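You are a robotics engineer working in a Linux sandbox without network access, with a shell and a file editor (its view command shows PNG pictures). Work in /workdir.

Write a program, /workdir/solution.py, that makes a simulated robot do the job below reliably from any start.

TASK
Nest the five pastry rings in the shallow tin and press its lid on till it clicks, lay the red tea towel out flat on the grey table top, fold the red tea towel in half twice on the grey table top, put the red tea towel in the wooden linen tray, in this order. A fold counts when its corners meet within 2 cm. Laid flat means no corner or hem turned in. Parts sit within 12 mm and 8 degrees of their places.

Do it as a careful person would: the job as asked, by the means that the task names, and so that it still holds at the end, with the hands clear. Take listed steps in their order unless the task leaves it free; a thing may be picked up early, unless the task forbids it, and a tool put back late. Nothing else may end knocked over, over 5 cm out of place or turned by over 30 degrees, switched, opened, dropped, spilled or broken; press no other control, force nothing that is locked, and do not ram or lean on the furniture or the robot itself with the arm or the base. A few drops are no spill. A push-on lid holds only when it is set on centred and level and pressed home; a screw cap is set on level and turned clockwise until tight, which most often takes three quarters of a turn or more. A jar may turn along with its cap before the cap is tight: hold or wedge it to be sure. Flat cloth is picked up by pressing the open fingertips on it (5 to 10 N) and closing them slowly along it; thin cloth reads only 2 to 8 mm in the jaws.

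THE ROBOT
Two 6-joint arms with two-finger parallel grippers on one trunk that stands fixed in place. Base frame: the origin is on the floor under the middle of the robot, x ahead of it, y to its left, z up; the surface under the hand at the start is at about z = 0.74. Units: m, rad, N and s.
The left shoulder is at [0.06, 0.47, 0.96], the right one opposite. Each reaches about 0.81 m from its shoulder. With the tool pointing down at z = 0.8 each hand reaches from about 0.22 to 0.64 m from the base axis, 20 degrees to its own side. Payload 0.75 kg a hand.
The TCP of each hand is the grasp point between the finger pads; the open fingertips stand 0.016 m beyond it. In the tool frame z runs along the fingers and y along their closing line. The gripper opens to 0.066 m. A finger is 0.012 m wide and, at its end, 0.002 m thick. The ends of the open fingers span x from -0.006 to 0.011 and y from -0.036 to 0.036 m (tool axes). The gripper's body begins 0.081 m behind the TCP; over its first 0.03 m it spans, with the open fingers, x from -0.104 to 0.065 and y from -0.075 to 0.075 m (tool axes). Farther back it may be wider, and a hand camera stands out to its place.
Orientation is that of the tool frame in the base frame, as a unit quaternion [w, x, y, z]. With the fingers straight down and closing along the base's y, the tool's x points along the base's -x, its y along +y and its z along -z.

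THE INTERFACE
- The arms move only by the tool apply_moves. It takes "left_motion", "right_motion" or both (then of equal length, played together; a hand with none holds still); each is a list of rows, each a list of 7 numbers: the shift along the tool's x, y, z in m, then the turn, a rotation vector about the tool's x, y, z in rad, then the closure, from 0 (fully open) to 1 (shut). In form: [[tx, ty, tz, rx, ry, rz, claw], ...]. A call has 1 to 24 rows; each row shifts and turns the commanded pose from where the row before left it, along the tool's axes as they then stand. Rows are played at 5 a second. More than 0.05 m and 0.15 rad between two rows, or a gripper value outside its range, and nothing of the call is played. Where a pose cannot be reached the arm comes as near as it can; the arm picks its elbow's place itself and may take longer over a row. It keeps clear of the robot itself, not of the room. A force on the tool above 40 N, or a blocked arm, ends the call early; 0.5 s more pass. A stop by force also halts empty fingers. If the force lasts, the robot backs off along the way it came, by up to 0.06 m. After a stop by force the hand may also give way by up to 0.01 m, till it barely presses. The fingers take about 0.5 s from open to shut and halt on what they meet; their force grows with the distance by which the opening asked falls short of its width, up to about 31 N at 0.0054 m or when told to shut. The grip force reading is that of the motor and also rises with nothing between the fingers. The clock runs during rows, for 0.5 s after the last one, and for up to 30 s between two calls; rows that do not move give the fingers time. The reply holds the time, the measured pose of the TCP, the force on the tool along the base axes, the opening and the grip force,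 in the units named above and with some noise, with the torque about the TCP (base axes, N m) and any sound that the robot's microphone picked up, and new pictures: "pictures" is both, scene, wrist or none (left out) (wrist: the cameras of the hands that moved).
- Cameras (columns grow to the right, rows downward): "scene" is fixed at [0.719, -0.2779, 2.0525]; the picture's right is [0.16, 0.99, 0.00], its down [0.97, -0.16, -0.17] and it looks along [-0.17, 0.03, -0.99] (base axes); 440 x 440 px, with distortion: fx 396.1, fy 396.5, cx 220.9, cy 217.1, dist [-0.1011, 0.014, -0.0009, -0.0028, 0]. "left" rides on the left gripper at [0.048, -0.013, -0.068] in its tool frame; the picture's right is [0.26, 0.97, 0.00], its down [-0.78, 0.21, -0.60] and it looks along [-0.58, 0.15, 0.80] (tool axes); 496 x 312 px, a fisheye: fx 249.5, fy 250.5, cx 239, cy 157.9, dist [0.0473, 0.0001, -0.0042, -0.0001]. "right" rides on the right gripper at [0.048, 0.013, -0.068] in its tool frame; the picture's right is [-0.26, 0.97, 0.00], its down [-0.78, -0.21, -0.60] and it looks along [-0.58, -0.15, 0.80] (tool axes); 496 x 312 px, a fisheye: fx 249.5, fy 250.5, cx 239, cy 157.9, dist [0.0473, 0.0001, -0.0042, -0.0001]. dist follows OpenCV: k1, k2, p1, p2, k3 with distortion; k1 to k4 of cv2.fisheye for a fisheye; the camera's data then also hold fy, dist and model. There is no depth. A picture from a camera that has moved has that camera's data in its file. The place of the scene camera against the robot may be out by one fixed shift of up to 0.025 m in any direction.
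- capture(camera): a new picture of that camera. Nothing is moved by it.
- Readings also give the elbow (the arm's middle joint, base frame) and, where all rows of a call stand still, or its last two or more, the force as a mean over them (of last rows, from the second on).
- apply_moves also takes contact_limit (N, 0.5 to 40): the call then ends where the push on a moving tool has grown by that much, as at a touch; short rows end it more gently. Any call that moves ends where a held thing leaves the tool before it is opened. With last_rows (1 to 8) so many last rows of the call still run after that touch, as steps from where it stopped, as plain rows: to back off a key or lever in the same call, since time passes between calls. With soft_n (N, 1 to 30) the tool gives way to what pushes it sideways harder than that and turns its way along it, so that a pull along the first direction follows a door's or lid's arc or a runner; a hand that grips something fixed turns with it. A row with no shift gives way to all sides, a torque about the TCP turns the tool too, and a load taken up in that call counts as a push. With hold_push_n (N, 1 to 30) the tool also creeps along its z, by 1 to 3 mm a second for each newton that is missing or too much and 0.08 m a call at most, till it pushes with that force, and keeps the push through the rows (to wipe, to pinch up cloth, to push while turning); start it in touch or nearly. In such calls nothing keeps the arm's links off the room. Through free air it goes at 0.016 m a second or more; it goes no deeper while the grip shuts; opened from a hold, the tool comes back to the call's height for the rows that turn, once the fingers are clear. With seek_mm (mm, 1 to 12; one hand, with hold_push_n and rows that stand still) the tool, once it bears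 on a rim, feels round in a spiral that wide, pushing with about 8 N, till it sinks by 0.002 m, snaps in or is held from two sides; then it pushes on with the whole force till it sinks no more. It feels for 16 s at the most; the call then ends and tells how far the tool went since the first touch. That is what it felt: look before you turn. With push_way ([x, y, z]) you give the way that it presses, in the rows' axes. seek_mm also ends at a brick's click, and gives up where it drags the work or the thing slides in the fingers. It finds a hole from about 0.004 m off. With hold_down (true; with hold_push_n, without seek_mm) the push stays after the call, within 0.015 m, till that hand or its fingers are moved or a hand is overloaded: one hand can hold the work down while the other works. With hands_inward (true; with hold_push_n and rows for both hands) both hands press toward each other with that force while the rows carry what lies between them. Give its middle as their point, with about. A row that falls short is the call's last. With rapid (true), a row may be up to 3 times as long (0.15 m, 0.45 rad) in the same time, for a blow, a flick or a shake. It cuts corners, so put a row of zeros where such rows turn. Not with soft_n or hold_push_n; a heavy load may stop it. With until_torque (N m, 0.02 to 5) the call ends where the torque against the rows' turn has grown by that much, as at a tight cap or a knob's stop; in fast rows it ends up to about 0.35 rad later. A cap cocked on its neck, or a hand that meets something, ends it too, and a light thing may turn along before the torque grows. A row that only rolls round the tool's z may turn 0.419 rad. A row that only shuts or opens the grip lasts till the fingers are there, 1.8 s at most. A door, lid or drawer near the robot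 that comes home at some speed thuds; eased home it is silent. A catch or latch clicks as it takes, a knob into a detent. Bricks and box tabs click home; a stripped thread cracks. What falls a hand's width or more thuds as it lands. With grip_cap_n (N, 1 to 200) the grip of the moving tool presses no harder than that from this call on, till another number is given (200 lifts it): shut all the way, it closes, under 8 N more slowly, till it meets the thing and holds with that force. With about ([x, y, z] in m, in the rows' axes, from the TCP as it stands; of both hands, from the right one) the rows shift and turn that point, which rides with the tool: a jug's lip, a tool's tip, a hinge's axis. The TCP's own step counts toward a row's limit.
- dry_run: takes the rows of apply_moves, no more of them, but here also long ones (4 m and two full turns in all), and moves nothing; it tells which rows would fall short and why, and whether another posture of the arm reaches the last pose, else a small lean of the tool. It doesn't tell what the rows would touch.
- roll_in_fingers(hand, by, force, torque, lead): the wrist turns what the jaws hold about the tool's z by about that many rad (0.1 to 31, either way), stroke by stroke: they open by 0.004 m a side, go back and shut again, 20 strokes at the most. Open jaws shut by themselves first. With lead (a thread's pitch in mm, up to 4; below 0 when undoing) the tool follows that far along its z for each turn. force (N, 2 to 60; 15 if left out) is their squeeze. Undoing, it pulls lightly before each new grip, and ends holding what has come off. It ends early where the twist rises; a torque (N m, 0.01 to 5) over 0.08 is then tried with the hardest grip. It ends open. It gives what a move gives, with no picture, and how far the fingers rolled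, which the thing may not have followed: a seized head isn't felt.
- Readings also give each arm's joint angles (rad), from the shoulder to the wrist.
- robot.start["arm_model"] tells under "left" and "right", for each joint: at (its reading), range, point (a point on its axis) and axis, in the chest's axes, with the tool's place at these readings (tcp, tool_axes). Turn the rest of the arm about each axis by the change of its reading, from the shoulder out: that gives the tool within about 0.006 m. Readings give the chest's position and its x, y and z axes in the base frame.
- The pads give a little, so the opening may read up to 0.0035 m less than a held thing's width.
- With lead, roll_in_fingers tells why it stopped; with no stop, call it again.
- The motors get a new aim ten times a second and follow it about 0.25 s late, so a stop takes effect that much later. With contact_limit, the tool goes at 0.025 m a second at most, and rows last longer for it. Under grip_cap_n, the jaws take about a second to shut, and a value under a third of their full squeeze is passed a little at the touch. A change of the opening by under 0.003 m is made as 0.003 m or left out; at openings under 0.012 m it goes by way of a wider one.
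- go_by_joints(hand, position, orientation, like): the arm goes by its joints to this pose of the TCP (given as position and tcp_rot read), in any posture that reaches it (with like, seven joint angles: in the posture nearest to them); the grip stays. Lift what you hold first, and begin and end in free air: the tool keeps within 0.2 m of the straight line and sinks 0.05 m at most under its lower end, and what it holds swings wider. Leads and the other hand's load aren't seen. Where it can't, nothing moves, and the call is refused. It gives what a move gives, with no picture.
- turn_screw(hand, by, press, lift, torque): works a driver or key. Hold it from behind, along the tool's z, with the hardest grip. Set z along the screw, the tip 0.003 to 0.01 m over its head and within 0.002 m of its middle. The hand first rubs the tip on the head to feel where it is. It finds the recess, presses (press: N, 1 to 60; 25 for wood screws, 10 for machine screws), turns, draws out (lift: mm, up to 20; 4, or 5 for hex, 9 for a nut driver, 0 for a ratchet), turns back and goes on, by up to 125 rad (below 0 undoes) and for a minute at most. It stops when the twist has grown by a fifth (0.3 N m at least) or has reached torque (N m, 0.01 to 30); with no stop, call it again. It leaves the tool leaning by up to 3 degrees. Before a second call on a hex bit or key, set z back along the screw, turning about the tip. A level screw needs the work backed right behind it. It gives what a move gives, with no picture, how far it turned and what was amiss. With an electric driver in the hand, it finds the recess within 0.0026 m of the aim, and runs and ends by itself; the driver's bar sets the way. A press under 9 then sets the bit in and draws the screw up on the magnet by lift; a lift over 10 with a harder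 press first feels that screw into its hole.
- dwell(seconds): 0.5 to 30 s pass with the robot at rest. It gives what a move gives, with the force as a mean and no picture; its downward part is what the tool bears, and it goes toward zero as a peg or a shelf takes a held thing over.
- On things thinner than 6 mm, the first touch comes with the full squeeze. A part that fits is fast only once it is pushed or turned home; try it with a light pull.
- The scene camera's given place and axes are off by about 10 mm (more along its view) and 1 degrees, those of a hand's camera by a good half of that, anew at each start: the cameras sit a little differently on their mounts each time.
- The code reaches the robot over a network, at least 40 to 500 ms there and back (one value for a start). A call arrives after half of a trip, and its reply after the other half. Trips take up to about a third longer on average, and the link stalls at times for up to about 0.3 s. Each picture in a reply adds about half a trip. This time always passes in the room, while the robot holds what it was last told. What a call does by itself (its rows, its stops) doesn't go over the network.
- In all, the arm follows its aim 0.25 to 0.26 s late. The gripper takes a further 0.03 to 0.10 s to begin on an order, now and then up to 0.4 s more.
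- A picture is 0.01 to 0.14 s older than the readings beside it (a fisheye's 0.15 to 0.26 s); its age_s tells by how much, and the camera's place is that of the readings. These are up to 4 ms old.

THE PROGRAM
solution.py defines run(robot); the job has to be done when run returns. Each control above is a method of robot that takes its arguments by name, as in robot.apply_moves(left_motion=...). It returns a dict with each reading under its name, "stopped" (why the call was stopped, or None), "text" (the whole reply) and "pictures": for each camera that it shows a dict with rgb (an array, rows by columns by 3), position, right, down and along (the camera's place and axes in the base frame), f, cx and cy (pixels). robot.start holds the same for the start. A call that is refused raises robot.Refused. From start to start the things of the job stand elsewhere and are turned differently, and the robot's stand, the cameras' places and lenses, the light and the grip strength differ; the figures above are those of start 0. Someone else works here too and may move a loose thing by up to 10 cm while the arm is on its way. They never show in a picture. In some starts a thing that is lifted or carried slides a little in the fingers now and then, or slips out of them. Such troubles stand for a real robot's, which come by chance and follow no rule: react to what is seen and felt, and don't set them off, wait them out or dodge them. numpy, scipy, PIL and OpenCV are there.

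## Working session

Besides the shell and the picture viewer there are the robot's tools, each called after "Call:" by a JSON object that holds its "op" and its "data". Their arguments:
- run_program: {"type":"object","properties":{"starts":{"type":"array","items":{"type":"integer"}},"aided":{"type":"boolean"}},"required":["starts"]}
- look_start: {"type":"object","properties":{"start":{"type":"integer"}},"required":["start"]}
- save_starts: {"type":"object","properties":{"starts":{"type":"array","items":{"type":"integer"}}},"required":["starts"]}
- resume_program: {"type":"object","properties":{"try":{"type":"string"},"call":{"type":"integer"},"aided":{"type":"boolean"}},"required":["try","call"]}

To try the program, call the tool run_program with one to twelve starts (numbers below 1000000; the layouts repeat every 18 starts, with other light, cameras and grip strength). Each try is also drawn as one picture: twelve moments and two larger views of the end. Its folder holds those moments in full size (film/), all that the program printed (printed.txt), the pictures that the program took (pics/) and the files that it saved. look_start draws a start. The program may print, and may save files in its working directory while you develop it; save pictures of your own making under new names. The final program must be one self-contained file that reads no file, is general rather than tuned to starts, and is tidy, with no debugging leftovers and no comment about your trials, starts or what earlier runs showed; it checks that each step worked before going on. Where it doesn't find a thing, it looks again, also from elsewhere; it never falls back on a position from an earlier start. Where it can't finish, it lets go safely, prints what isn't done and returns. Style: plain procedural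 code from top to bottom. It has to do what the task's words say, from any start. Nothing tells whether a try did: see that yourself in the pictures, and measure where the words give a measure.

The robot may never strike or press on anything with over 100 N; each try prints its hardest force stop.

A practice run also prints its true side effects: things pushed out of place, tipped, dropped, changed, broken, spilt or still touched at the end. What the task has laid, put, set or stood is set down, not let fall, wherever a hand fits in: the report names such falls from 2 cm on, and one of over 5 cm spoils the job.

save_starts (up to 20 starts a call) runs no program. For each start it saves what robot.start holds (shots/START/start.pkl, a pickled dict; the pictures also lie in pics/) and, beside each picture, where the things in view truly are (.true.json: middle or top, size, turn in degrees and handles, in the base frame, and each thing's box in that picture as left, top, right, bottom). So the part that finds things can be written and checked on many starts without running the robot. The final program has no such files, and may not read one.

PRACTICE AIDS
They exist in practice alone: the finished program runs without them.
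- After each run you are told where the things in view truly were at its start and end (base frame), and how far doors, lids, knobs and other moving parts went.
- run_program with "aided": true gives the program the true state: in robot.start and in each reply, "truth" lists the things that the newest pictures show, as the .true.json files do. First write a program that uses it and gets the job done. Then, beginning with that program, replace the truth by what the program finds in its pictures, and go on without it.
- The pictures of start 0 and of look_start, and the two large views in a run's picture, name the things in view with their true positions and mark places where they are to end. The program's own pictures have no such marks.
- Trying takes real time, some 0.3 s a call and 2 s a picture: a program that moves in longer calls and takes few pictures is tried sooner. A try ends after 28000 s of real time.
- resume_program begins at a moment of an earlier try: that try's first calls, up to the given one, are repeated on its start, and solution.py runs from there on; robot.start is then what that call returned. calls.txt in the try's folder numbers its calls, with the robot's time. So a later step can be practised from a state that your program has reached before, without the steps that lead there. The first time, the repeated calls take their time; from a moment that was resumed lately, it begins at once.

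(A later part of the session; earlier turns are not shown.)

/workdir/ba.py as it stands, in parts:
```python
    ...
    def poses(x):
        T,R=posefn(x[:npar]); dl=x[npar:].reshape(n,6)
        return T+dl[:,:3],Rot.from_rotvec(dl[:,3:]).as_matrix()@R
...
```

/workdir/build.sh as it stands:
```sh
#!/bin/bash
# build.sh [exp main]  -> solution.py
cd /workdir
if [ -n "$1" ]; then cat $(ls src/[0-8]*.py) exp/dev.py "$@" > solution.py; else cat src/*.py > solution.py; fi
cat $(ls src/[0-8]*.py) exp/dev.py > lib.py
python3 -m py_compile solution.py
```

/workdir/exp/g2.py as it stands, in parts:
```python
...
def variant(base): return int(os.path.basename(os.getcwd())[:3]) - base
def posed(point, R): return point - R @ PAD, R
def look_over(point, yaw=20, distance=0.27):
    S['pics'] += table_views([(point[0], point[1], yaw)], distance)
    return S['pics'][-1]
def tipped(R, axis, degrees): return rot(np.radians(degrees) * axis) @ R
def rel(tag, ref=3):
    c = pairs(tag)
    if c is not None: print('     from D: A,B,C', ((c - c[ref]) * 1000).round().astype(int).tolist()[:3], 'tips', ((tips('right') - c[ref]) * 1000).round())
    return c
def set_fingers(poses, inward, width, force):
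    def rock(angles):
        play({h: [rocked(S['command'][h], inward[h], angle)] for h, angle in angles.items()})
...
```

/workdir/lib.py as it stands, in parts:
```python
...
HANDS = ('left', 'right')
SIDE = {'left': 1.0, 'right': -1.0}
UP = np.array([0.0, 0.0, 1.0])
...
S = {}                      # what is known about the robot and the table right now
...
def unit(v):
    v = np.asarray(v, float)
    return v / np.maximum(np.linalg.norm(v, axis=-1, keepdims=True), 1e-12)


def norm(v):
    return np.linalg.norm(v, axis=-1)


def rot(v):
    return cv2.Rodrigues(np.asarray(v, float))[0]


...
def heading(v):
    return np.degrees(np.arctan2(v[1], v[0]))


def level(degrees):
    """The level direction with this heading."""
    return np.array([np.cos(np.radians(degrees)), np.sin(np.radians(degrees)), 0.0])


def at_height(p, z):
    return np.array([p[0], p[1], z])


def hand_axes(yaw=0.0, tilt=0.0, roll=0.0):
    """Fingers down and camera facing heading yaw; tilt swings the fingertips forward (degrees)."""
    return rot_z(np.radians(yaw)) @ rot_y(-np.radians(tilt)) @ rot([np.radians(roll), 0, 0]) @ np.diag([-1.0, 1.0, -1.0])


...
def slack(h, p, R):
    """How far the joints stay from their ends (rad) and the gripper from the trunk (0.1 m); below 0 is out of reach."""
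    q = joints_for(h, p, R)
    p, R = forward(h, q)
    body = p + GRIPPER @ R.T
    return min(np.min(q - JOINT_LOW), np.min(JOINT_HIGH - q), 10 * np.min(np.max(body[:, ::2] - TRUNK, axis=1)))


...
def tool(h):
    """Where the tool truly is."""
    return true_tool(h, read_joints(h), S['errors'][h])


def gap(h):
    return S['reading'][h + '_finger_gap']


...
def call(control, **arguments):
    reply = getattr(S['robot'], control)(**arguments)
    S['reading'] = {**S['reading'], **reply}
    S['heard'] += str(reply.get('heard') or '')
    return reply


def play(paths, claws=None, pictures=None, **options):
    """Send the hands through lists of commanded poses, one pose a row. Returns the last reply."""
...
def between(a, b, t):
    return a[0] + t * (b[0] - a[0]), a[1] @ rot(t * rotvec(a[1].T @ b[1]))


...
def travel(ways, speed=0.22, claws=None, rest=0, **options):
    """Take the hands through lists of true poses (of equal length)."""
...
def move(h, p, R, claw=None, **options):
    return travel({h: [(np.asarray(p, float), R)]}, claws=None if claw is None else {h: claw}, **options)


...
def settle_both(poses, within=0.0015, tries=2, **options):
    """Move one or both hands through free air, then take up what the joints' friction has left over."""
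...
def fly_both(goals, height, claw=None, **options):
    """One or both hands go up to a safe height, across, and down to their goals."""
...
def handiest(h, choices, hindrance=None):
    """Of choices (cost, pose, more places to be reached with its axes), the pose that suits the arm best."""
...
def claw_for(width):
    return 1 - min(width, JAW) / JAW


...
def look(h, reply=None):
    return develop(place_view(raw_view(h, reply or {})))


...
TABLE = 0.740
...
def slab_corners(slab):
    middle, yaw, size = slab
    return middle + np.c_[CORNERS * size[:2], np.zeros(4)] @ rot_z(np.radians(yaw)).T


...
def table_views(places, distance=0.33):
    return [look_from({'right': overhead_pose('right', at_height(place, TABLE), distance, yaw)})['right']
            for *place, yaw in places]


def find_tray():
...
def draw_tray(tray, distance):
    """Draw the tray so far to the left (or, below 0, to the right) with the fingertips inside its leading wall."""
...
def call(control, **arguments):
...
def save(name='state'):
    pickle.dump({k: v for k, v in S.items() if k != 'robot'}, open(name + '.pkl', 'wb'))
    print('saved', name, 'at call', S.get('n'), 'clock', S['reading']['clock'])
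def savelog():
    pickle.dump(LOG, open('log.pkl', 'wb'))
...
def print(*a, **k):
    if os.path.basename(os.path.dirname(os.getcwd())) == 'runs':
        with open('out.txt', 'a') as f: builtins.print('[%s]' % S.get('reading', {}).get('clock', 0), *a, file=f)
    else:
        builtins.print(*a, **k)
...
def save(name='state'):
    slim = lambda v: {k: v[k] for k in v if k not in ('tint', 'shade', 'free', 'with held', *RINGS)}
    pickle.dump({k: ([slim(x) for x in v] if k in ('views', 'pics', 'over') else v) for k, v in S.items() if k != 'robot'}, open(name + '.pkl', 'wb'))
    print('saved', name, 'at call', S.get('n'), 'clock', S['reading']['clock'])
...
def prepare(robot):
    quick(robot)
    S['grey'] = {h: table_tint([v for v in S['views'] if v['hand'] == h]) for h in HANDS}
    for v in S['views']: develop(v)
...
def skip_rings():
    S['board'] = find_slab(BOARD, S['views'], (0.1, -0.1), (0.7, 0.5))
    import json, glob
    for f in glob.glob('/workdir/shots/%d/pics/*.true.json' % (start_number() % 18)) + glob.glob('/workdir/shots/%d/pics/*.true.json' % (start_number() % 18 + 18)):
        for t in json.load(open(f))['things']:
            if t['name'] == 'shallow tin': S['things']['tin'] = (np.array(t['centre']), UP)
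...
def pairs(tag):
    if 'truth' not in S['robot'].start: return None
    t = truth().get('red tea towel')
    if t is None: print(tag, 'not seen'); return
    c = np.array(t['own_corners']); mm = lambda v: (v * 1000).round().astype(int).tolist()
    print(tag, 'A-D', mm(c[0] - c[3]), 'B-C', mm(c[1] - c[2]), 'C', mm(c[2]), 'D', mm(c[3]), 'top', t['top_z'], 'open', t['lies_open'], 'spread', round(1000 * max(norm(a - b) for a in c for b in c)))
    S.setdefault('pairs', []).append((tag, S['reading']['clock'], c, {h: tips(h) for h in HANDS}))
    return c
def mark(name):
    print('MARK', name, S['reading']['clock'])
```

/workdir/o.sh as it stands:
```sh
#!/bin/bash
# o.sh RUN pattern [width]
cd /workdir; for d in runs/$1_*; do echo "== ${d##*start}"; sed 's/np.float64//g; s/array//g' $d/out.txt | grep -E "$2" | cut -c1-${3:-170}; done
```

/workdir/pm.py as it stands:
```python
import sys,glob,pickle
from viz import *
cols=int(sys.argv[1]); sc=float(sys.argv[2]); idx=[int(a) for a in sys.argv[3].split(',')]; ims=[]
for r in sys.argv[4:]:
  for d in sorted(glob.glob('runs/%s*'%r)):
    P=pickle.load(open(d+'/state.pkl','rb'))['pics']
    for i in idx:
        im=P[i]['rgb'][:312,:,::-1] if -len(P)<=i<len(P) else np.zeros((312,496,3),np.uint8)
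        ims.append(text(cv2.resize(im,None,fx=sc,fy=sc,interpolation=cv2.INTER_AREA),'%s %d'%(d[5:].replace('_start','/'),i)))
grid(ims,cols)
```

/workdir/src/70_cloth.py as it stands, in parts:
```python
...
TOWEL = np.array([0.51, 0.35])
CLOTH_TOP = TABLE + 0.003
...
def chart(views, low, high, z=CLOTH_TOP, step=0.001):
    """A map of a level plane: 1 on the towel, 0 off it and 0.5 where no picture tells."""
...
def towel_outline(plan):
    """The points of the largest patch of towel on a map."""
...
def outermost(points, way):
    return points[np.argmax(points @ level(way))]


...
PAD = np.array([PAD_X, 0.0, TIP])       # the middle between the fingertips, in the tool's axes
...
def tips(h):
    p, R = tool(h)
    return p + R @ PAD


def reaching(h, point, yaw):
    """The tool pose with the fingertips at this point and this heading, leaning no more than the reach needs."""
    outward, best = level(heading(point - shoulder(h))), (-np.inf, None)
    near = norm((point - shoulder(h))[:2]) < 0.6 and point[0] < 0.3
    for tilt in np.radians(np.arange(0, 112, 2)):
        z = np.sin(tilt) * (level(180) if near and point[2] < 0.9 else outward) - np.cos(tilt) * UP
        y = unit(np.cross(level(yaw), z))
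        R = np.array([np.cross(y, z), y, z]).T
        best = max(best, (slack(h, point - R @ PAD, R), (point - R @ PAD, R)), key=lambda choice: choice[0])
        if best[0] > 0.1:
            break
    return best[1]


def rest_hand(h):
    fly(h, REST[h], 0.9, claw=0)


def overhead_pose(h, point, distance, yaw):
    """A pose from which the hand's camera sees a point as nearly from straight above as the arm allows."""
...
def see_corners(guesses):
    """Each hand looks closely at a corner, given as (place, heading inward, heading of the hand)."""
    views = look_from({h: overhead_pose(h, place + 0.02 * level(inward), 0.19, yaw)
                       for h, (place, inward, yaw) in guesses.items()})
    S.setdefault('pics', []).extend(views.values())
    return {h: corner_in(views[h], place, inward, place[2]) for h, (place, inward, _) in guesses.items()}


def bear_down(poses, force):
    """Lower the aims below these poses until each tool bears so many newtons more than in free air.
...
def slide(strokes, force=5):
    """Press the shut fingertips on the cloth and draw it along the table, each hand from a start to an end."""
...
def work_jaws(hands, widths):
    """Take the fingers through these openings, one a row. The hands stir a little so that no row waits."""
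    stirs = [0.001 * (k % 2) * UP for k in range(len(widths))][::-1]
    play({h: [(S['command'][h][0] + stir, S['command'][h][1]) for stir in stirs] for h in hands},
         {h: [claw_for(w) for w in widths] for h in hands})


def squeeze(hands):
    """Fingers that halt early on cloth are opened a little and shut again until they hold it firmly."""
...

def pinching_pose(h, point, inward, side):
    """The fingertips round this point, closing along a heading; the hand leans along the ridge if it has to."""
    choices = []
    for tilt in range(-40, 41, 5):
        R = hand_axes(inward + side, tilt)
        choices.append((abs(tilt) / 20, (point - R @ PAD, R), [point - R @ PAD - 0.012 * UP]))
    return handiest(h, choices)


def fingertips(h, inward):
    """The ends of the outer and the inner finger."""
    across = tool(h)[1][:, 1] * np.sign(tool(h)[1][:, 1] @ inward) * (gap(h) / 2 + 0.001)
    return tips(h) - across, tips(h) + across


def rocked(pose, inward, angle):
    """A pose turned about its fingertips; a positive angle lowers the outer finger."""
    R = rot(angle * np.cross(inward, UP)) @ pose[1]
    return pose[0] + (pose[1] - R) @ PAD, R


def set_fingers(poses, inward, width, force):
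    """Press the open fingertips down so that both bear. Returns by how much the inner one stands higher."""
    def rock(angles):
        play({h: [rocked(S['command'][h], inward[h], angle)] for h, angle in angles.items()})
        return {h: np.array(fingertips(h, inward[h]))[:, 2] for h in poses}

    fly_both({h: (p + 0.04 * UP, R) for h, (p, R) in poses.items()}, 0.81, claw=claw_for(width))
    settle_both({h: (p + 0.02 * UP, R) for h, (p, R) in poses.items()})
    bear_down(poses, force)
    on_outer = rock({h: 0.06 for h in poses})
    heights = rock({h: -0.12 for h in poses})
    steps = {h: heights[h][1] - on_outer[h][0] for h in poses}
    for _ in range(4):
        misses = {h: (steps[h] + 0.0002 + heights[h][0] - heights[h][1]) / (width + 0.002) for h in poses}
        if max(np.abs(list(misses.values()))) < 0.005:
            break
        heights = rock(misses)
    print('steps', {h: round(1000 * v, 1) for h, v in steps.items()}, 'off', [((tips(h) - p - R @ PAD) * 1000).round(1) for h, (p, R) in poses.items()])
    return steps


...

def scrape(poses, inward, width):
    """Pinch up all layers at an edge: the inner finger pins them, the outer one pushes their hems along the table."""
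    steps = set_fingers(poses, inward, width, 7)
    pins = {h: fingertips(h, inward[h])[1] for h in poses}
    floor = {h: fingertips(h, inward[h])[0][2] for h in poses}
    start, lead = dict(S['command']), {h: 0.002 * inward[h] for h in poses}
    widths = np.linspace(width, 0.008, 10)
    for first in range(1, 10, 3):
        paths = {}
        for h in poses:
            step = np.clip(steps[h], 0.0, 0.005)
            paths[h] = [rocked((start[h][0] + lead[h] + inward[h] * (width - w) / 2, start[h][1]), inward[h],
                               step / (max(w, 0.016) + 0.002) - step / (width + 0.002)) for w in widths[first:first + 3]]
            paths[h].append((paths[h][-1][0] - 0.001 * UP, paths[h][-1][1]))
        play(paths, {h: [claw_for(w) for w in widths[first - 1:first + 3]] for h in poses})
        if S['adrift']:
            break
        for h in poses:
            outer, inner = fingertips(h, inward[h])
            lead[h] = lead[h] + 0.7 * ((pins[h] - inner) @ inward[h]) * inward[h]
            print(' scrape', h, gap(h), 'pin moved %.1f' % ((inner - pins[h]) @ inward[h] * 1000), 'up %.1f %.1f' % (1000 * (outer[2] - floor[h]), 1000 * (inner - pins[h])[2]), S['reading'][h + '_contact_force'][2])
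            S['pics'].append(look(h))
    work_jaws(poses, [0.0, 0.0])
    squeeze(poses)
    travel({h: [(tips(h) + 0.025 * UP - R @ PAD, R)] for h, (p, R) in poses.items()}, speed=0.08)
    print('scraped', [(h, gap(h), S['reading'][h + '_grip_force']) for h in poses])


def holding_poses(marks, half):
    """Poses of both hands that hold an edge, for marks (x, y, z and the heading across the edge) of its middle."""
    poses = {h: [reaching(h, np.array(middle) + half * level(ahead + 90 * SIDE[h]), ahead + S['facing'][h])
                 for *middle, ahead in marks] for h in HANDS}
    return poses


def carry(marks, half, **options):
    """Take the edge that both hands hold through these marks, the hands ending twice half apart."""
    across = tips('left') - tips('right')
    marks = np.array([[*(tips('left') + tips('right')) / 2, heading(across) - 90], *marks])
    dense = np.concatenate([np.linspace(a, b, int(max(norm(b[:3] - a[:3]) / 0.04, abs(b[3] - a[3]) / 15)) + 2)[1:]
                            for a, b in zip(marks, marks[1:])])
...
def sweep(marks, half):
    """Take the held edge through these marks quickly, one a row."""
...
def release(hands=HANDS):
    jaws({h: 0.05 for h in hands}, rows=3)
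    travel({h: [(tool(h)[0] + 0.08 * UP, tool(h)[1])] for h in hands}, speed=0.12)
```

```bash
cd /workdir && cp -r src src_ctx12 && python3 - <<'EOF'
import re
p='src/70_cloth.py'; s=open(p).read()
a=s.index('def pinching_pose'); b=s.index('def fingertips')
s=s[:a]+'''def pinching_pose(h, point, inward, side):
    """The fingertips round this point, closing along a heading; the hand leans along the ridge if it has to."""
    choices = []
    for tilt in range(-40, 46, 5):
        p, R = posed(point, hand_axes(inward + side, tilt))
        choices.append((abs(tilt) / 20, (p, R), [p - 0.012 * UP, p - [0.012, 0, 0]]))
    return handiest(h, choices)


'''+s[b:]
s=s.replace('''def reaching(h, point, yaw):''','''def posed(point, R):
    """The tool pose with the fingertips at this point."""
    return point - R @ PAD, R


def leaning(point, yaw, toward, degrees):
    """The tool pose with the fingertips at this point, swung toward a heading."""
    return posed(point, rot(np.radians(degrees) * np.cross(level(toward), UP)) @ hand_axes(yaw))


def reaching(h, point, yaw):''')
s=s.replace('''    fly_both({h: (p + 0.04 * UP, R) for h, (p, R) in poses.items()}, 0.81, claw=claw_for(width))
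    settle_both({h: (p + 0.02 * UP, R) for h, (p, R) in poses.items()})''','''    fly_both({h: (p + 0.045 * UP, R) for h, (p, R) in poses.items()}, 0.81, claw=claw_for(width))
    settle_both({h: (p + 0.025 * UP, R) for h, (p, R) in poses.items()})''')
a=s.index('def scrape'); b=s.index('def holding_poses')
s=s[:a]+'''def scrape(poses, inward, width):
    """Pinch up all layers at an edge: the inner finger pins them, the outer one pushes their hems along the table."""
    steps = set_fingers(poses, inward, width, 7)
    pins = {h: fingertips(h, inward[h])[1] for h in poses}
    start, lead = dict(S['command']), {h: 0.003 * inward[h] for h in poses}
    widths = np.linspace(width, 0.012, 11)
    for first in (1, 6):
        paths = {}
        for h in poses:
            step = np.clip(steps[h], 0.0, 0.005)
            paths[h] = [rocked((start[h][0] + lead[h] + inward[h] * (width - w) / 2, start[h][1]), inward[h],
                               step / (max(w, 0.016) + 0.002) - step / (width + 0.002)) for w in widths[first:first + 5]]
            paths[h].append((paths[h][-1][0] - 0.001 * UP, paths[h][-1][1]))
        if play(paths, {h: [claw_for(w) for w in widths[first - 1:first + 5]] for h in poses})['stopped']:
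            break
        for h in poses:
            lead[h] = lead[h] + 0.7 * ((pins[h] - fingertips(h, inward[h])[1]) @ inward[h]) * inward[h]
    work_jaws(poses, [0.0, 0.0])
    squeeze(poses)
    S['adrift'].clear()
    print('pin moved', {h: round(float((tips(h) - pins[h]) @ inward[h] * 1000), 1) for h in poses})
    travel({h: [posed(tips(h) + 0.025 * UP, R)] for h, (p, R) in poses.items()}, speed=0.08)
    print('scraped', [(h, gap(h), S['reading'][h + '_grip_force']) for h in poses])


def scrape_corners(found, sides):
    """Pinch up these corners across their diagonals. Returns where the fingers hold them, from their tips."""
    width = 0.054
    scrape({h: pinching_pose(h, at_height(tip, CLOTH_TOP) + (width / 2 - 0.004) * level(way), way, sides[h])
            for h, (tip, way, _) in found.items()}, {h: level(way) for h, (_, way, _) in found.items()}, width)
    return {h: at_height(tips(h) - tip, 0) for h, (tip, _, _) in found.items()}


def turn_on_table(middle, goal, turn, radius):
    """Two fingertips press the folded towel and turn it (degrees) while its middle slides to a goal."""
    ways = {h: [] for h in HANDS}
    for t in np.linspace(0, 1, 13):
        share = min(1.0, 1.2 * t)
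        place = middle + t ** 2 * (goal - middle) + np.sin(np.pi * share) * np.array([0.01, -0.02, 0])
        across = 105 + (share - 0.5) * turn
        for h in HANDS:
            point = at_height(place, CLOTH_TOP) + SIDE[h] * (radius + min(0.002, 0.01 * t)) * level(across)
            ways[h].append(reaching(h, point, across - 100 + 20 * SIDE[h]))
    fly_both({h: (way[0][0] + 0.04 * UP, way[0][1]) for h, way in ways.items()}, 0.81, claw=1)
    aims = bear_down({h: way[0] for h, way in ways.items()}, 5)
    travel({h: [(p + aims[h] - way[0][0], R) for p, R in way[1:]] for h, way in ways.items()}, speed=0.08)
    travel({h: [(tool(h)[0] + 0.04 * UP, tool(h)[1])] for h in HANDS})


'''+s[b:]
open(p,'w').write(s)
EOF
cat > exp/k2.py <<'EOF'
import traceback
def variant(base): return int(os.path.basename(os.getcwd())[:3]) - base
def snap(*hands):
    for h in hands: S['pics'].append(dict(look(h), clock=S['reading']['clock']))
def scene():
    r = call('capture', camera='scene'); S['pics'].append(dict(rgb=r['pictures']['scene']['rgb'], hand='scene'))
def look_over(point, yaw=20, distance=0.27):
    S['pics'] += table_views([(point[0], point[1], yaw)], distance)
    return S['pics'][-1]
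def stack(tag):
    c = pairs(tag)
    if c is not None: print('STACK', tag, 'A,B,C from D', ((c - c[3]) * 1000).round().astype(int).tolist()[:3], 'tips', ((tips('right') - c[3]) * 1000).round().astype(int).tolist(), 'spread', round(1000 * max(norm(a - b) for a in c for b in c)))
    return c
def draw_out_corners(corners):
    for h in ('right', 'left'):
        tip, inward, _ = see_corners({h: (corners[h], -45 * SIDE[h], 0)})[h]
        corners[h] = np.array([0.26, S['lane'] + 0.16 * SIDE[h], CLOTH_TOP])
        slide({h: (tip + 0.022 * level(inward), corners[h] + 0.022 * level(inward))})
        if h == 'right':
            move(h, *overhead_pose(h, corners[h], 0.19, 0))
def clear_lane():
    left = min(*slab_corners(S['board'])[:, 1], S['things']['tin'][0][1] - 0.036, 0.11)
    S['lane'] = left - 0.035 - TOWEL[1] / 2
    S['tray home'] = tray = find_tray()
    overlap = slab_corners(tray)[:, 1].max() - (S['lane'] - TOWEL[1] / 2 - 0.05)
    if overlap > 0:
        draw_tray(tray, -overlap - 0.012)
    S['tray'] = (tray[0] - [0, max(overlap + 0.012, 0) * (overlap > 0), 0], *tray[1:])
def quick_corners():
    plan = chart(table_views([(0.36, S['lane'], 0)], 0.33), (0.16, S['lane'] - 0.3), (0.7, S['lane'] + 0.26), step=0.002)
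    outline = towel_outline(plan)
    corners = {h: outermost(outline, 135 * SIDE[h]) for h in HANDS}
    draw_out_corners(corners)
    return corners
def seen(found): return {h: (f[0].round(4).tolist(), round(f[1]), round(float(f[2]), 2)) for h, f in found.items()}
def first_fold(corners):
    S['facing'] = {'left': 45, 'right': -45}
    found = see_corners({h: (corners[h], -45 * SIDE[h], 0) for h in HANDS})
    print('corners 1', seen(found)); pairs('before 1')
    held = scrape_corners(found, {'left': 90, 'right': -90})
    depth = {h: held[h] @ level(found[h][1]) for h in HANDS}
    c = pairs('scraped 1')
    print('depth', depth, 'tails', ((c[0] - tips('left')) * 1000).round(), ((c[1] - tips('right')) * 1000).round())
    half = (TOWEL[1] - 0.707 * sum(depth.values())) / 2 + 0.002
    x, y = 0.26, S['lane']
    carry([(0.36, y, TABLE + 0.2, 0), (0.36, y, TABLE + 0.5, 0), (x + 0.01, y, TABLE + 0.5, 0), (x, y, TABLE + 0.485, 0)], half, rest=10)
    pairs('hang')
    stroke = [(0.02, 0.482), (0.05, 0.466), (0.08, 0.442), (0.12, 0.405), (0.16, 0.363), (0.2, 0.322), (0.24, 0.282), (0.27, 0.252), (0.285, 0.242), (0.29, 0.237)]
    sweep([(x + ahead, y, TABLE + z, 0) for ahead, z in stroke], half)
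    carry([(x + 0.22, y, TABLE + 0.21, 0), (x + 0.15, y, TABLE + 0.15, 0), (x + 0.09, y, TABLE + 0.1, 0)], half, speed=0.15, rest=2)
    snap(*HANDS); c = pairs('near'); mark('near 1')
    S['f1'] = half, depth
    return finish_first()
def finish_first(height=0.03, short=0.0):
    half, depth = S['f1']; c = pairs('near')
    below = {'left': at_height(c[3], 0), 'right': at_height(c[2], 0)}
    across = unit(below['left'] - below['right']); ahead = np.cross(across, UP); middle = (below['left'] + below['right']) / 2
    goals = {h: reaching(h, middle + SIDE[h] * half * across + (0.707 * depth[h] + short) * ahead + (TABLE + height) * UP, heading(ahead) + S['facing'][h]) for h in HANDS}
    travel({h: [(p + [0.008, 0, 0.025], R)] for h, (p, R) in goals.items()}, speed=0.08, rest=1); snap(*HANDS); pairs('hover')
    travel({h: [(p, R)] for h, (p, R) in goals.items()}, speed=0.08, rest=1)
    c = pairs('over'); print('tips from corners', ((tips('left') - c[3]) * 1000).round(), ((tips('right') - c[2]) * 1000).round())
    release()
    c = pairs('FOLD1'); mark('fold 1')
    return c
def turn_half(c):
    ahead = heading(c[3] - c[2]) - 90
    middle = at_height((c[2] + c[3]) / 2 + 0.118 * level(ahead), CLOTH_TOP)
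    goal = np.array([0.39, min(S['lane'] + 0.06, -0.1), CLOTH_TOP])
    turn_on_table(middle, goal, 100 - ahead, 0.105)
    c = pairs('turned'); mark('turned')
    return c
def grab_far(c):
    ahead = heading(c[2] - c[3])
    guess = {'right': at_height(c[2], CLOTH_TOP), 'left': at_height(c[2], CLOTH_TOP + 0.008) + 0.232 * level(ahead + 90)}
    found = see_corners({h: (guess[h], ahead - 135 * SIDE[h], {'left': -30, 'right': -30}[h]) for h in HANDS})
    print('corners 2', seen(found))
    held = scrape_corners(found, {'left': 90, 'right': 90})
    depth = {h: held[h] @ level(found[h][1]) for h in HANDS}
    c = pairs('scraped 2'); snap(*HANDS)
    print('depth', depth, 'tails', ((c[1] - tips('right')) * 1000).round(), ((c[2] - tips('right')) * 1000).round())
    S['facing'] = {'left': -45, 'right': -135}
    middle, half = (tips('left') + tips('right')) / 2, norm((tips('left') - tips('right'))[:2]) / 2 + 0.001
    ahead = heading(tips('left') - tips('right')) - 90
    S['f2'] = half, depth, ahead
    carry([(*(middle + 0.02 * level(ahead))[:2], TABLE + 0.165, ahead)], half, speed=0.15, rest=1)
    pairs('drawn out'); mark('drawn out')
def flip(lean=(25, 45), height=0.025, width=0.03, inset=(0.03, 0.03)):
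    half, depth, ahead = S['f2']; lean = dict(zip(HANDS, lean))
    c = pairs('before flip')
    u, v = level(ahead), level(ahead + 90)
    end = {'right': at_height((c[0] + c[3]) / 2, TABLE + height) + inset[0] * u + inset[1] * v}
    end['left'] = end['right'] + 2 * half * v
    ways = {}
    for h in HANDS:
        start = tips(h); ways[h] = []
        for t, z in ((0.3, 0.145), (0.55, 0.12), (0.78, 0.08), (0.92, 0.05), (1.0, height)):
            p = at_height(start + t * (end[h] - start), TABLE + z)
            upright = reaching(h, p, ahead + S['facing'][h] - 90 * SIDE[h] * t)
            ways[h].append(posed(p, between(upright, leaning(p, ahead + S['facing'][h] - 90 * SIDE[h] * t, ahead - 45 * SIDE[h], lean[h]), min(1, 1.3 * t))[1]))
        print(h, 'slack', [round(float(slack(h, *pose)), 2) for pose in ways[h]])
    travel(ways, speed=0.12, rest=1)
    stack('over'); snap(*HANDS); mark('over 2')
    work_jaws(HANDS, [width] * 4)
    stack('open'); snap(*HANDS)
    out = {h: level(ahead + 125 * SIDE[h]) for h in HANDS}
    travel({h: [(tool(h)[0] + 0.025 * out[h] + 0.012 * UP, tool(h)[1]), (tool(h)[0] + 0.03 * out[h] + 0.07 * UP, tool(h)[1])] for h in HANDS}, speed=0.08)
    c = stack('FOLD2'); mark('fold 2'); rest_hand('left'); look_over(c[3] + [0.07, 0.1, 0], 0, 0.25)
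EOF
cat > exp/e65.py <<'EOF'
def run(robot):
    prepare(robot); S['limit'] = 280; S['pics'] = []
    try:
        skip_rings(); rest_hand('left'); clear_lane()
        c = first_fold(quick_corners())
        grab_far(turn_half(c))
        flip()
        print('DONE')
    except Exception:
        print(traceback.format_exc()[-600:])
    save(); savelog()
EOF
./build.sh exp/k2.py exp/e65.py
```

```text
(no output)
```

Call:
{"op": "run_program", "data": {"starts": [36,40,43,47], "aided": true}}

```text
start 36: the program ran to its end; ended at 175 s after 106 calls; force stops 0; side effects: linen tray was pushed out of place; picture: runs/090_start36/film.png
truly, at the start (base frame, m): shallow tin middle [0.339, 0.064, 0.759], turned 12.0 degrees; purple pastry ring middle [0.43, 0.159, 0.767], turned 83.0 degrees; blue pastry ring middle [0.223, 0.054, 0.767], turned -85.0 degrees; green pastry ring middle [0.226, 0.109, 0.767], turned 100.0 degrees; yellow pastry ring middle [0.298, 0.187, 0.767], turned 65.0 degrees; red pastry ring middle [0.439, 0.094, 0.767], turned 114.0 degrees; deep tin lid middle [0.594, 0.084, 0.772], turned 84.0 degrees; red tea towel middle [0.387, -0.171, 0.757], its own corners [[0.265, -0.097, 0.77], [0.3, -0.291, 0.741], [0.528, -0.259, 0.755], [0.511, -0.104, 0.741]], 25% lying open; grey table top top [0.548, -0.173, 0.74], turned -90.0 degrees; linen tray top [0.399, -0.49, 0.746], turned -100.0 degrees; pastry board middle [0.311, 0.111, 0.746], turned -85.0 degrees; wooden linen tray middle [0.399, -0.49, 0.757], turned -100.0 degrees; wooden coaster middle [0.548, 0.128, 0.744], turned -83.0 degrees
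truly, at the end (base frame, m): shallow tin middle [0.339, 0.064, 0.759], turned 12.0 degrees; purple pastry ring middle [0.43, 0.159, 0.767], turned 83.0 degrees; blue pastry ring middle [0.223, 0.054, 0.767], turned -85.0 degrees; green pastry ring middle [0.226, 0.109, 0.767], turned 100.0 degrees; yellow pastry ring middle [0.298, 0.187, 0.767], turned 65.0 degrees; red pastry ring middle [0.439, 0.094, 0.767], turned 114.0 degrees; deep tin lid middle [0.594, 0.084, 0.772], turned 84.0 degrees; red tea towel middle [0.406, -0.137, 0.747], its own corners [[0.36, -0.281, 0.741], [0.335, -0.241, 0.755], [0.48, -0.2, 0.756], [0.353, -0.27, 0.743]], 28% lying open; grey table top top [0.548, -0.173, 0.74], turned -90.0 degrees; linen tray top [0.391, -0.595, 0.746], turned -95.0 degrees; pastry board middle [0.311, 0.111, 0.746], turned -85.0 degrees; blue washing tub middle [0.536, 0.331, 0.772], turned -89.0 degrees; wooden coaster middle [0.548, 0.128, 0.744], turned -83.0 degrees

start 40: the program ran to its end; ended at 178 s after 102 calls; force stops 0; side effects: linen tray was pushed out of place; picture: runs/090_start40/film.png
truly, at the start (base frame, m): shallow tin middle [0.366, 0.131, 0.759], turned -87.0 degrees; purple pastry ring middle [0.309, 0.199, 0.767], turned -61.0 degrees; blue pastry ring middle [0.534, 0.192, 0.756], turned -86.0 degrees; green pastry ring middle [0.241, 0.251, 0.767], turned 44.0 degrees; yellow pastry ring middle [0.401, 0.253, 0.767], turned -49.0 degrees; red pastry ring middle [0.449, 0.093, 0.767], turned -174.0 degrees; deep tin lid middle [0.62, 0.172, 0.775], turned 9.0 degrees; red tea towel middle [0.437, -0.121, 0.757], its own corners [[0.315, -0.047, 0.77], [0.35, -0.241, 0.741], [0.578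, -0.209, 0.755], [0.561, -0.054, 0.741]], 25% lying open; grey table top top [0.598, -0.123, 0.74], turned -90.0 degrees; linen tray top [0.462, -0.46, 0.746], turned -82.0 degrees
truly, at the end (base frame, m): shallow tin middle [0.366, 0.131, 0.759], turned -87.0 degrees; purple pastry ring middle [0.309, 0.199, 0.767], turned -61.0 degrees; blue pastry ring middle [0.534, 0.192, 0.756], turned -86.0 degrees; green pastry ring middle [0.241, 0.251, 0.767], turned 44.0 degrees; yellow pastry ring middle [0.401, 0.253, 0.767], turned -49.0 degrees; red pastry ring middle [0.449, 0.093, 0.767], turned -174.0 degrees; deep tin lid middle [0.62, 0.172, 0.775], turned 9.0 degrees; red tea towel middle [0.393, -0.101, 0.746], its own corners [[0.359, -0.238, 0.742], [0.331, -0.196, 0.765], [0.397, -0.217, 0.753], [0.345, -0.222, 0.741]], 27% lying open; grey table top top [0.598, -0.123, 0.74], turned -90.0 degrees; linen tray top [0.468, -0.519, 0.746], turned -84.0 degrees; pastry board middle [0.364, 0.176, 0.746], turned -87.0 degrees; wooden coaster middle [0.612, 0.156, 0.744], turned -58.0 degrees; blue washing tub middle [0.644, 0.381, 0.772], turned -88.0 degrees; wooden linen tray middle [0.468, -0.519, 0.757], turned -84.0 degrees

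start 43: the program ran to its end; ended at 178 s after 102 calls; force stops 0; side effects: linen tray was pushed out of place; picture: runs/090_start43/film.png
truly, at the start (base frame, m): shallow tin middle [0.401, 0.094, 0.759], turned -3.0 degrees; purple pastry ring middle [0.465, 0.269, 0.767], turned 14.0 degrees; blue pastry ring middle [0.29, 0.167, 0.767], turned -96.0 degrees; green pastry ring middle [0.25, 0.262, 0.767], turned -18.0 degrees; yellow pastry ring middle [0.323, 0.269, 0.767], turned -131.0 degrees; red pastry ring middle [0.487, 0.156, 0.767], turned 73.0 degrees; deep tin lid middle [0.595, 0.187, 0.775], turned 37.0 degrees; red tea towel middle [0.437, -0.121, 0.757], its own corners [[0.315, -0.047, 0.77], [0.35, -0.241, 0.741], [0.578, -0.209, 0.755], [0.561, -0.054, 0.741]], 25% lying open; grey table top top [0.598, -0.123, 0.74], turned -90.0 degrees; linen tray top [0.422, -0.475, 0.746], turned -81.0 degrees; pastry board middle [0.378, 0.187, 0.746], turned -90.0 degrees; wooden linen tray middle [0.422, -0.475, 0.757], turned -81.0 degrees; wooden coaster middle [0.614, 0.172, 0.744], turned -68.0 degrees
truly, at the end (base frame, m): shallow tin middle [0.401, 0.094, 0.759], turned -3.0 degrees; purple pastry ring middle [0.465, 0.269, 0.767], turned 14.0 degrees; blue pastry ring middle [0.29, 0.167, 0.767], turned -96.0 degrees; green pastry ring middle [0.25, 0.262, 0.767], turned -18.0 degrees; yellow pastry ring middle [0.323, 0.269, 0.767], turned -131.0 degrees; red pastry ring middle [0.487, 0.156, 0.767], turned 73.0 degrees; deep tin lid middle [0.595, 0.187, 0.775], turned 37.0 degrees; red tea towel middle [0.398, -0.105, 0.747], its own corners [[0.36, -0.246, 0.741], [0.353, -0.224, 0.764], [0.356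, -0.224, 0.762], [0.353, -0.236, 0.741]], 25% lying open; grey table top top [0.598, -0.123, 0.74], turned -90.0 degrees; linen tray top [0.432, -0.552, 0.746], turned -84.0 degrees; pastry board middle [0.378, 0.187, 0.746], turned -90.0 degrees; wooden coaster middle [0.614, 0.172, 0.744], turned -68.0 degrees; blue washing tub middle [0.632, 0.391, 0.772], turned -90.0 degrees; wooden linen tray middle [0.432, -0.552, 0.757], turned -84.0 degrees

start 47: the program ran to its end; ended at 184 s after 104 calls; force stops 0; side effects: none; picture: runs/090_start47/film.png
truly, at the start (base frame, m): shallow tin middle [0.332, 0.1, 0.759], turned 13.0 degrees; purple pastry ring middle [0.261, 0.174, 0.767], turned -63.0 degrees; blue pastry ring middle [0.249, 0.092, 0.767], turned -169.0 degrees; green pastry ring middle [0.375, 0.183, 0.767], turned -49.0 degrees; yellow pastry ring middle [0.377, 0.275, 0.762], turned -71.0 degrees; red pastry ring middle [0.484, 0.217, 0.767], turned 163.0 degrees; deep tin lid middle [0.629, 0.218, 0.771], turned -122.0 degrees; red tea towel middle [0.437, -0.121, 0.757], its own corners [[0.315, -0.047, 0.77], [0.35, -0.241, 0.741], [0.578, -0.209, 0.755], [0.561, -0.054, 0.741]], 25% lying open; grey table top top [0.598, -0.123, 0.74], turned -90.0 degrees; linen tray top [0.441, -0.479, 0.746], turned -88.0 degrees; pastry board middle [0.363, 0.165, 0.746], turned -92.0 degrees; wooden linen tray middle [0.441, -0.479, 0.757], turned -88.0 degrees; wooden coaster middle [0.583, 0.167, 0.744], turned -92.0 degrees
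truly, at the end (base frame, m): shallow tin middle [0.332, 0.1, 0.759], turned 13.0 degrees; purple pastry ring middle [0.261, 0.174, 0.767], turned -63.0 degrees; blue pastry ring middle [0.249, 0.092, 0.767], turned -169.0 degrees; green pastry ring middle [0.375, 0.183, 0.767], turned -49.0 degrees; yellow pastry ring middle [0.377, 0.275, 0.762], turned -71.0 degrees; red pastry ring middle [0.484, 0.217, 0.767], turned 163.0 degrees; deep tin lid middle [0.629, 0.218, 0.771], turned -122.0 degrees; red tea towel middle [0.392, -0.109, 0.745], its own corners [[0.33, -0.239, 0.743], [0.334, -0.221, 0.757], [0.338, -0.216, 0.765], [0.323, -0.242, 0.741]], 27% lying open; grey table top top [0.598, -0.123, 0.74], turned -90.0 degrees; pastry board middle [0.363, 0.165, 0.746], turned -92.0 degrees; wooden coaster middle [0.583, 0.167, 0.744], turned -92.0 degrees; wooden linen tray middle [0.444, -0.514, 0.757], turned -89.0 degrees; blue washing tub middle [0.651, 0.38, 0.772], turned -91.0 degrees
```

```bash
cd /workdir; ./o.sh 090 'short|Trace|Error|Trouble|depth|scraped \[|pin moved|near A|FOLD|tips from|turned A|STACK|slack|corners 2' 170
```

```text
== 36
[79.0] pin moved {'left': -5.4, 'right': -5.6}
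[80.8] scraped [('left', 0.002, 31.8), ('right', 0.0021, 31.9)]
[80.8] depth {'left': (0.04625694788290492), 'right': (0.045929711486208995)} tails [-1.  2.  2.] [-5.  2.  1.]
[95.2] near A-D [75, -32, 119] B-C [59, 37, 101] C [286, -384, 741] D [275, -32, 741] top 0.874 open 0.5 spread 352
[95.2] near A-D [75, -32, 119] B-C [59, 37, 101] C [286, -384, 741] D [275, -32, 741] top 0.874 open 0.5 spread 352
[100.5] tips from corners [ 36. -34.  36.] [32. 33. 29.]
[104.6] FOLD1 A-D [-13, -9, 0] B-C [-16, 6, 0] C [286, -384, 741] D [275, -32, 741] top 0.76 open 0.51 spread 352
[121.0] turned A-D [10, -12, -2] B-C [-3, -15, 0] C [575, -238, 741] D [228, -278, 743] top 0.76 open 0.51 spread 349
[126.0] corners 2 {'left': ([0.5597, -0.0046, 0.751], -142, 0.69), 'right': ([0.5779, -0.2563, 0.743], 135, 0.95)}
[146.0] a move fell short: stopped in row 6 (left hand): the held thing left the tool; the commanded pose is now the measured one
[150.1] pin moved {'left': -13.8, 'right': -14.3}
[151.9] scraped [('left', 0.0022, 32.2), ('right', 0.0022, 31.9)]
[151.9] depth {'left': (0.04105294497622265), 'right': (0.038558335800291825)} tails [-5. -1.  0.] [ -5.  -8. -16.]
[155.2] left slack [0.24, 0.36, 0.44, 0.42, 0.39]
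[155.2] right slack [0.66, 0.21, 0.18, 0.26, 0.35]
[160.1] STACK over A,B,C from D [[7, -12, -2], [15, 29, 24], [129, 62, 8]] tips [17, 29, 24] spread 143
[162.5] STACK open A,B,C from D [[7, -11, -2], [-19, 41, 9], [127, 70, 13]] tips [15, 28, 22] spread 149
[165.3] FOLD2 A-D [7, -11, -2] B-C [-145, -41, -1] C [480, -200, 756] D [353, -270, 743] top 0.785 open 0.28 spread 151
[165.3] STACK FOLD2 A,B,C from D [[7, -11, -2], [-18, 29, 12], [127, 70, 13]] tips [4, 1, 96] spread 151
== 40
[85.2] pin moved {'left': -4.6, 'right': -5.3}
[87.2] scraped [('left', 0.0023, 33.1), ('right', 0.0023, 33.1)]
[87.2] depth {'left': (0.043857863069761485), 'right': (0.05030883846579011)} tails [-5. -2.  3.] [-0. -4.  4.]
[101.4] near A-D [76, 9, 99] B-C [80, 67, 104] C [268, -347, 741] D [268, 1, 741] top 0.859 open 0.52 spread 378
[101.4] near A-D [76, 9, 99] B-C [80, 67, 104] C [268, -347, 741] D [268, 1, 741] top 0.859 open 0.52 spread 378
[107.0] tips from corners [ 28. -25.  18.] [38. 32. 28.]
[111.2] FOLD1 A-D [-13, -8, 4] B-C [20, 9, 5] C [266, -348, 741] D [269, 1, 741] top 0.76 open 0.49 spread 349
[126.3] turned A-D [10, -18, 3] B-C [-11, 19, 6] C [573, -192, 741] D [228, -240, 741] top 0.759 open 0.5 spread 348
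[131.3] corners 2 {'left': ([0.527, 0.0543, 0.751], -129, 0.94), 'right': ([0.5753, -0.1852, 0.743], 150, 0.96)}
[152.3] pin moved {'left': -2.5, 'right': -9.3}
[154.5] scraped [('left', 0.0023, 32.8), ('right', 0.0027, 33.0)]
[154.5] depth {'left': (0.04385639643240911), 'right': (0.04191284721085618)} tails [0. 1. 5.] [ -6. -10.   3.]
[158.0] left slack [0.39, 0.51, 0.46, 0.39, 0.34]
[158.0] right slack [0.7, 0.26, 0.18, 0.25, 0.34]
[163.0] STACK over A,B,C from D [[14, -17, 1], [9, 32, 28], [22, 25, 28]] tips [18, 28, 26] spread 56
[165.1] STACK open A,B,C from D [[14, -16, 1], [-4, 42, 23], [47, 8, 27]] tips [17, 28, 25] spread 65
[168.3] FOLD2 A-D [14, -16, 1] B-C [-66, 21, 12] C [397, -217, 753] D [345, -222, 741] top 0.778 open 0.27 spread 70
[168.3] STACK FOLD2 A,B,C from D [[14, -16, 1], [-14, 26, 24], [52, 5, 12]] tips [2, 0, 95] spread 70
== 43
[78.8] pin moved {'left': -2.7, 'right': -5.8}
[80.7] scraped [('left', 0.0019, 32.8), ('right', 0.0023, 32.8)]
[80.7] depth {'left': (0.04944712348488131), 'right': (0.046960586612861795)} tails [-3. -5. 25.] [-7. -5. -1.]
[95.0] near A-D [68, -24, 122] B-C [50, 43, 101] C [292, -341, 741] D [279, 10, 744] top 0.866 open 0.51 spread 354
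[95.0] near A-D [68, -24, 122] B-C [50, 43, 101] C [292, -341, 741] D [279, 10, 744] top 0.866 open 0.51 spread 354
[101.0] tips from corners [ 35. -31.  25.] [32. 34. 30.]
[105.0] FOLD1 A-D [-12, -5, -2] B-C [5, 7, 4] C [292, -341, 741] D [278, 10, 744] top 0.76 open 0.52 spread 351
[120.3] turned A-D [6, -11, -2] B-C [-9, 1, 3] C [577, -193, 741] D [229, -246, 744] top 0.759 open 0.51 spread 352
[125.7] corners 2 {'left': ([0.5542, 0.0489, 0.751], -132, 0.87), 'right': ([0.5858, -0.1857, 0.743], 153, 0.88)}
[151.3] pin moved {'left': -5.4, 'right': -3.3}
[153.6] scraped [('left', 0.0027, 32.7), ('right', 0.0027, 33.2)]
[153.6] depth {'left': (0.04800110600132786), 'right': (0.04746133302706333)} tails [ -7. -11.   1.] [-3. -3. -5.]
[157.3] left slack [0.3, 0.41, 0.44, 0.36, 0.31]
[157.3] right slack [0.67, 0.22, 0.13, 0.21, 0.3]
[162.4] STACK over A,B,C from D [[7, -10, -2], [20, 22, 22], [18, 30, 18]] tips [28, 31, 21] spread 46
[165.2] STACK open A,B,C from D [[7, -10, -1], [16, 19, 33], [18, 20, 32]] tips [27, 29, 21] spread 46
[168.4] FOLD2 A-D [7, -10, 0] B-C [-3, 0, 2] C [356, -224, 762] D [353, -236, 741] top 0.786 open 0.25 spread 33
[168.4] STACK FOLD2 A,B,C from D [[7, -10, 0], [0, 12, 23], [3, 12, 21]] tips [13, -2, 91] spread 33
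== 47
[78.6] pin moved {'left': -5.5, 'right': -5.9}
[80.6] scraped [('left', 0.011, 31.6), ('right', 0.002, 33.4)]
[80.6] depth {'left': (0.048600373952439345), 'right': (0.04520179337864451)} tails [-20.  -0.  11.] [-5.  1. -1.]
[94.9] near A-D [44, -24, 110] B-C [79, 38, 100] C [266, -329, 741] D [287, 16, 741] top 0.865 open 0.51 spread 346
[94.9] near A-D [44, -24, 110] B-C [79, 38, 100] C [266, -329, 741] D [287, 16, 741] top 0.865 open 0.51 spread 346
[100.5] tips from corners [ 33. -32.  30.] [34. 26. 30.]
[109.1] FOLD1 A-D [-14, -9, 12] B-C [11, 10, 2] C [264, -329, 741] D [286, 15, 741] top 0.767 open 0.51 spread 345
[125.7] turned A-D [8, 3, 2] B-C [-11, 8, 2] C [571, -185, 741] D [226, -255, 741] top 0.76 open 0.51 spread 352
[130.9] corners 2 {'left': ([0.5425, 0.051, 0.751], -131, 0.95), 'right': ([0.5766, -0.1871, 0.743], 146, 0.95)}
[157.4] pin moved {'left': -5.2, 'right': -3.3}
[159.8] scraped [('left', 0.0025, 33.0), ('right', 0.0025, 32.7)]
[159.8] depth {'left': (0.04628072524111653), 'right': (0.04923779468000125)} tails [-9. -1. 19.] [-6.  3.  5.]
[163.6] left slack [0.32, 0.45, 0.5, 0.43, 0.38]
[163.6] right slack [0.58, 0.18, 0.11, 0.22, 0.18]
[168.7] STACK over A,B,C from D [[8, 2, 2], [24, 24, 38], [26, 35, 28]] tips [37, 33, 24] spread 52
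[170.8] STACK open A,B,C from D [[8, 2, 2], [19, 30, 28], [21, 39, 32]] tips [36, 34, 24] spread 55
[173.9] FOLD2 A-D [7, 3, 2] B-C [-4, -5, -8] C [338, -216, 765] D [323, -242, 741] top 0.768 open 0.27 spread 38
[173.9] STACK FOLD2 A,B,C from D [[7, 3, 2], [11, 21, 16], [15, 26, 24]] tips [18, 1, 90] spread 38
```

```bash
cd /workdir
python3 pm.py 3 1.0 -4,-2,-1 090_start40 090_start43 090_start47; grep MARK runs/090_*/out.txt | awk '{print $1,$3,$4,$5}' | tr '\n' ';'
```

```text
runs/090_start36/out.txt:[95.2] near 1 95.2;runs/090_start36/out.txt:[104.6] fold 1 104.6;runs/090_start36/out.txt:[121.0] turned 121.0 ;runs/090_start36/out.txt:[155.2] drawn out 155.2;runs/090_start36/out.txt:[160.1] over 2 160.1;runs/090_start36/out.txt:[165.3] fold 2 165.3;runs/090_start40/out.txt:[101.4] near 1 101.4;runs/090_start40/out.txt:[111.2] fold 1 111.2;runs/090_start40/out.txt:[126.3] turned 126.3 ;runs/090_start40/out.txt:[158.0] drawn out 158.0;runs/090_start40/out.txt:[163.0] over 2 163.0;runs/090_start40/out.txt:[168.3] fold 2 168.3;runs/090_start43/out.txt:[95.0] near 1 95.0;runs/090_start43/out.txt:[105.0] fold 1 105.0;runs/090_start43/out.txt:[120.3] turned 120.3 ;runs/090_start43/out.txt:[157.3] drawn out 157.3;runs/090_start43/out.txt:[162.4] over 2 162.4;runs/090_start43/out.txt:[168.4] fold 2 168.4;runs/090_start47/out.txt:[94.9] near 1 94.9;runs/090_start47/out.txt:[109.1] fold 1 109.1;runs/090_start47/out.txt:[125.7] turned 125.7 ;runs/090_start47/out.txt:[163.6] drawn out 163.6;runs/090_start47/out.txt:[168.7] over 2 168.7;runs/090_start47/out.txt:[173.9] fold 2 173.9;
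```

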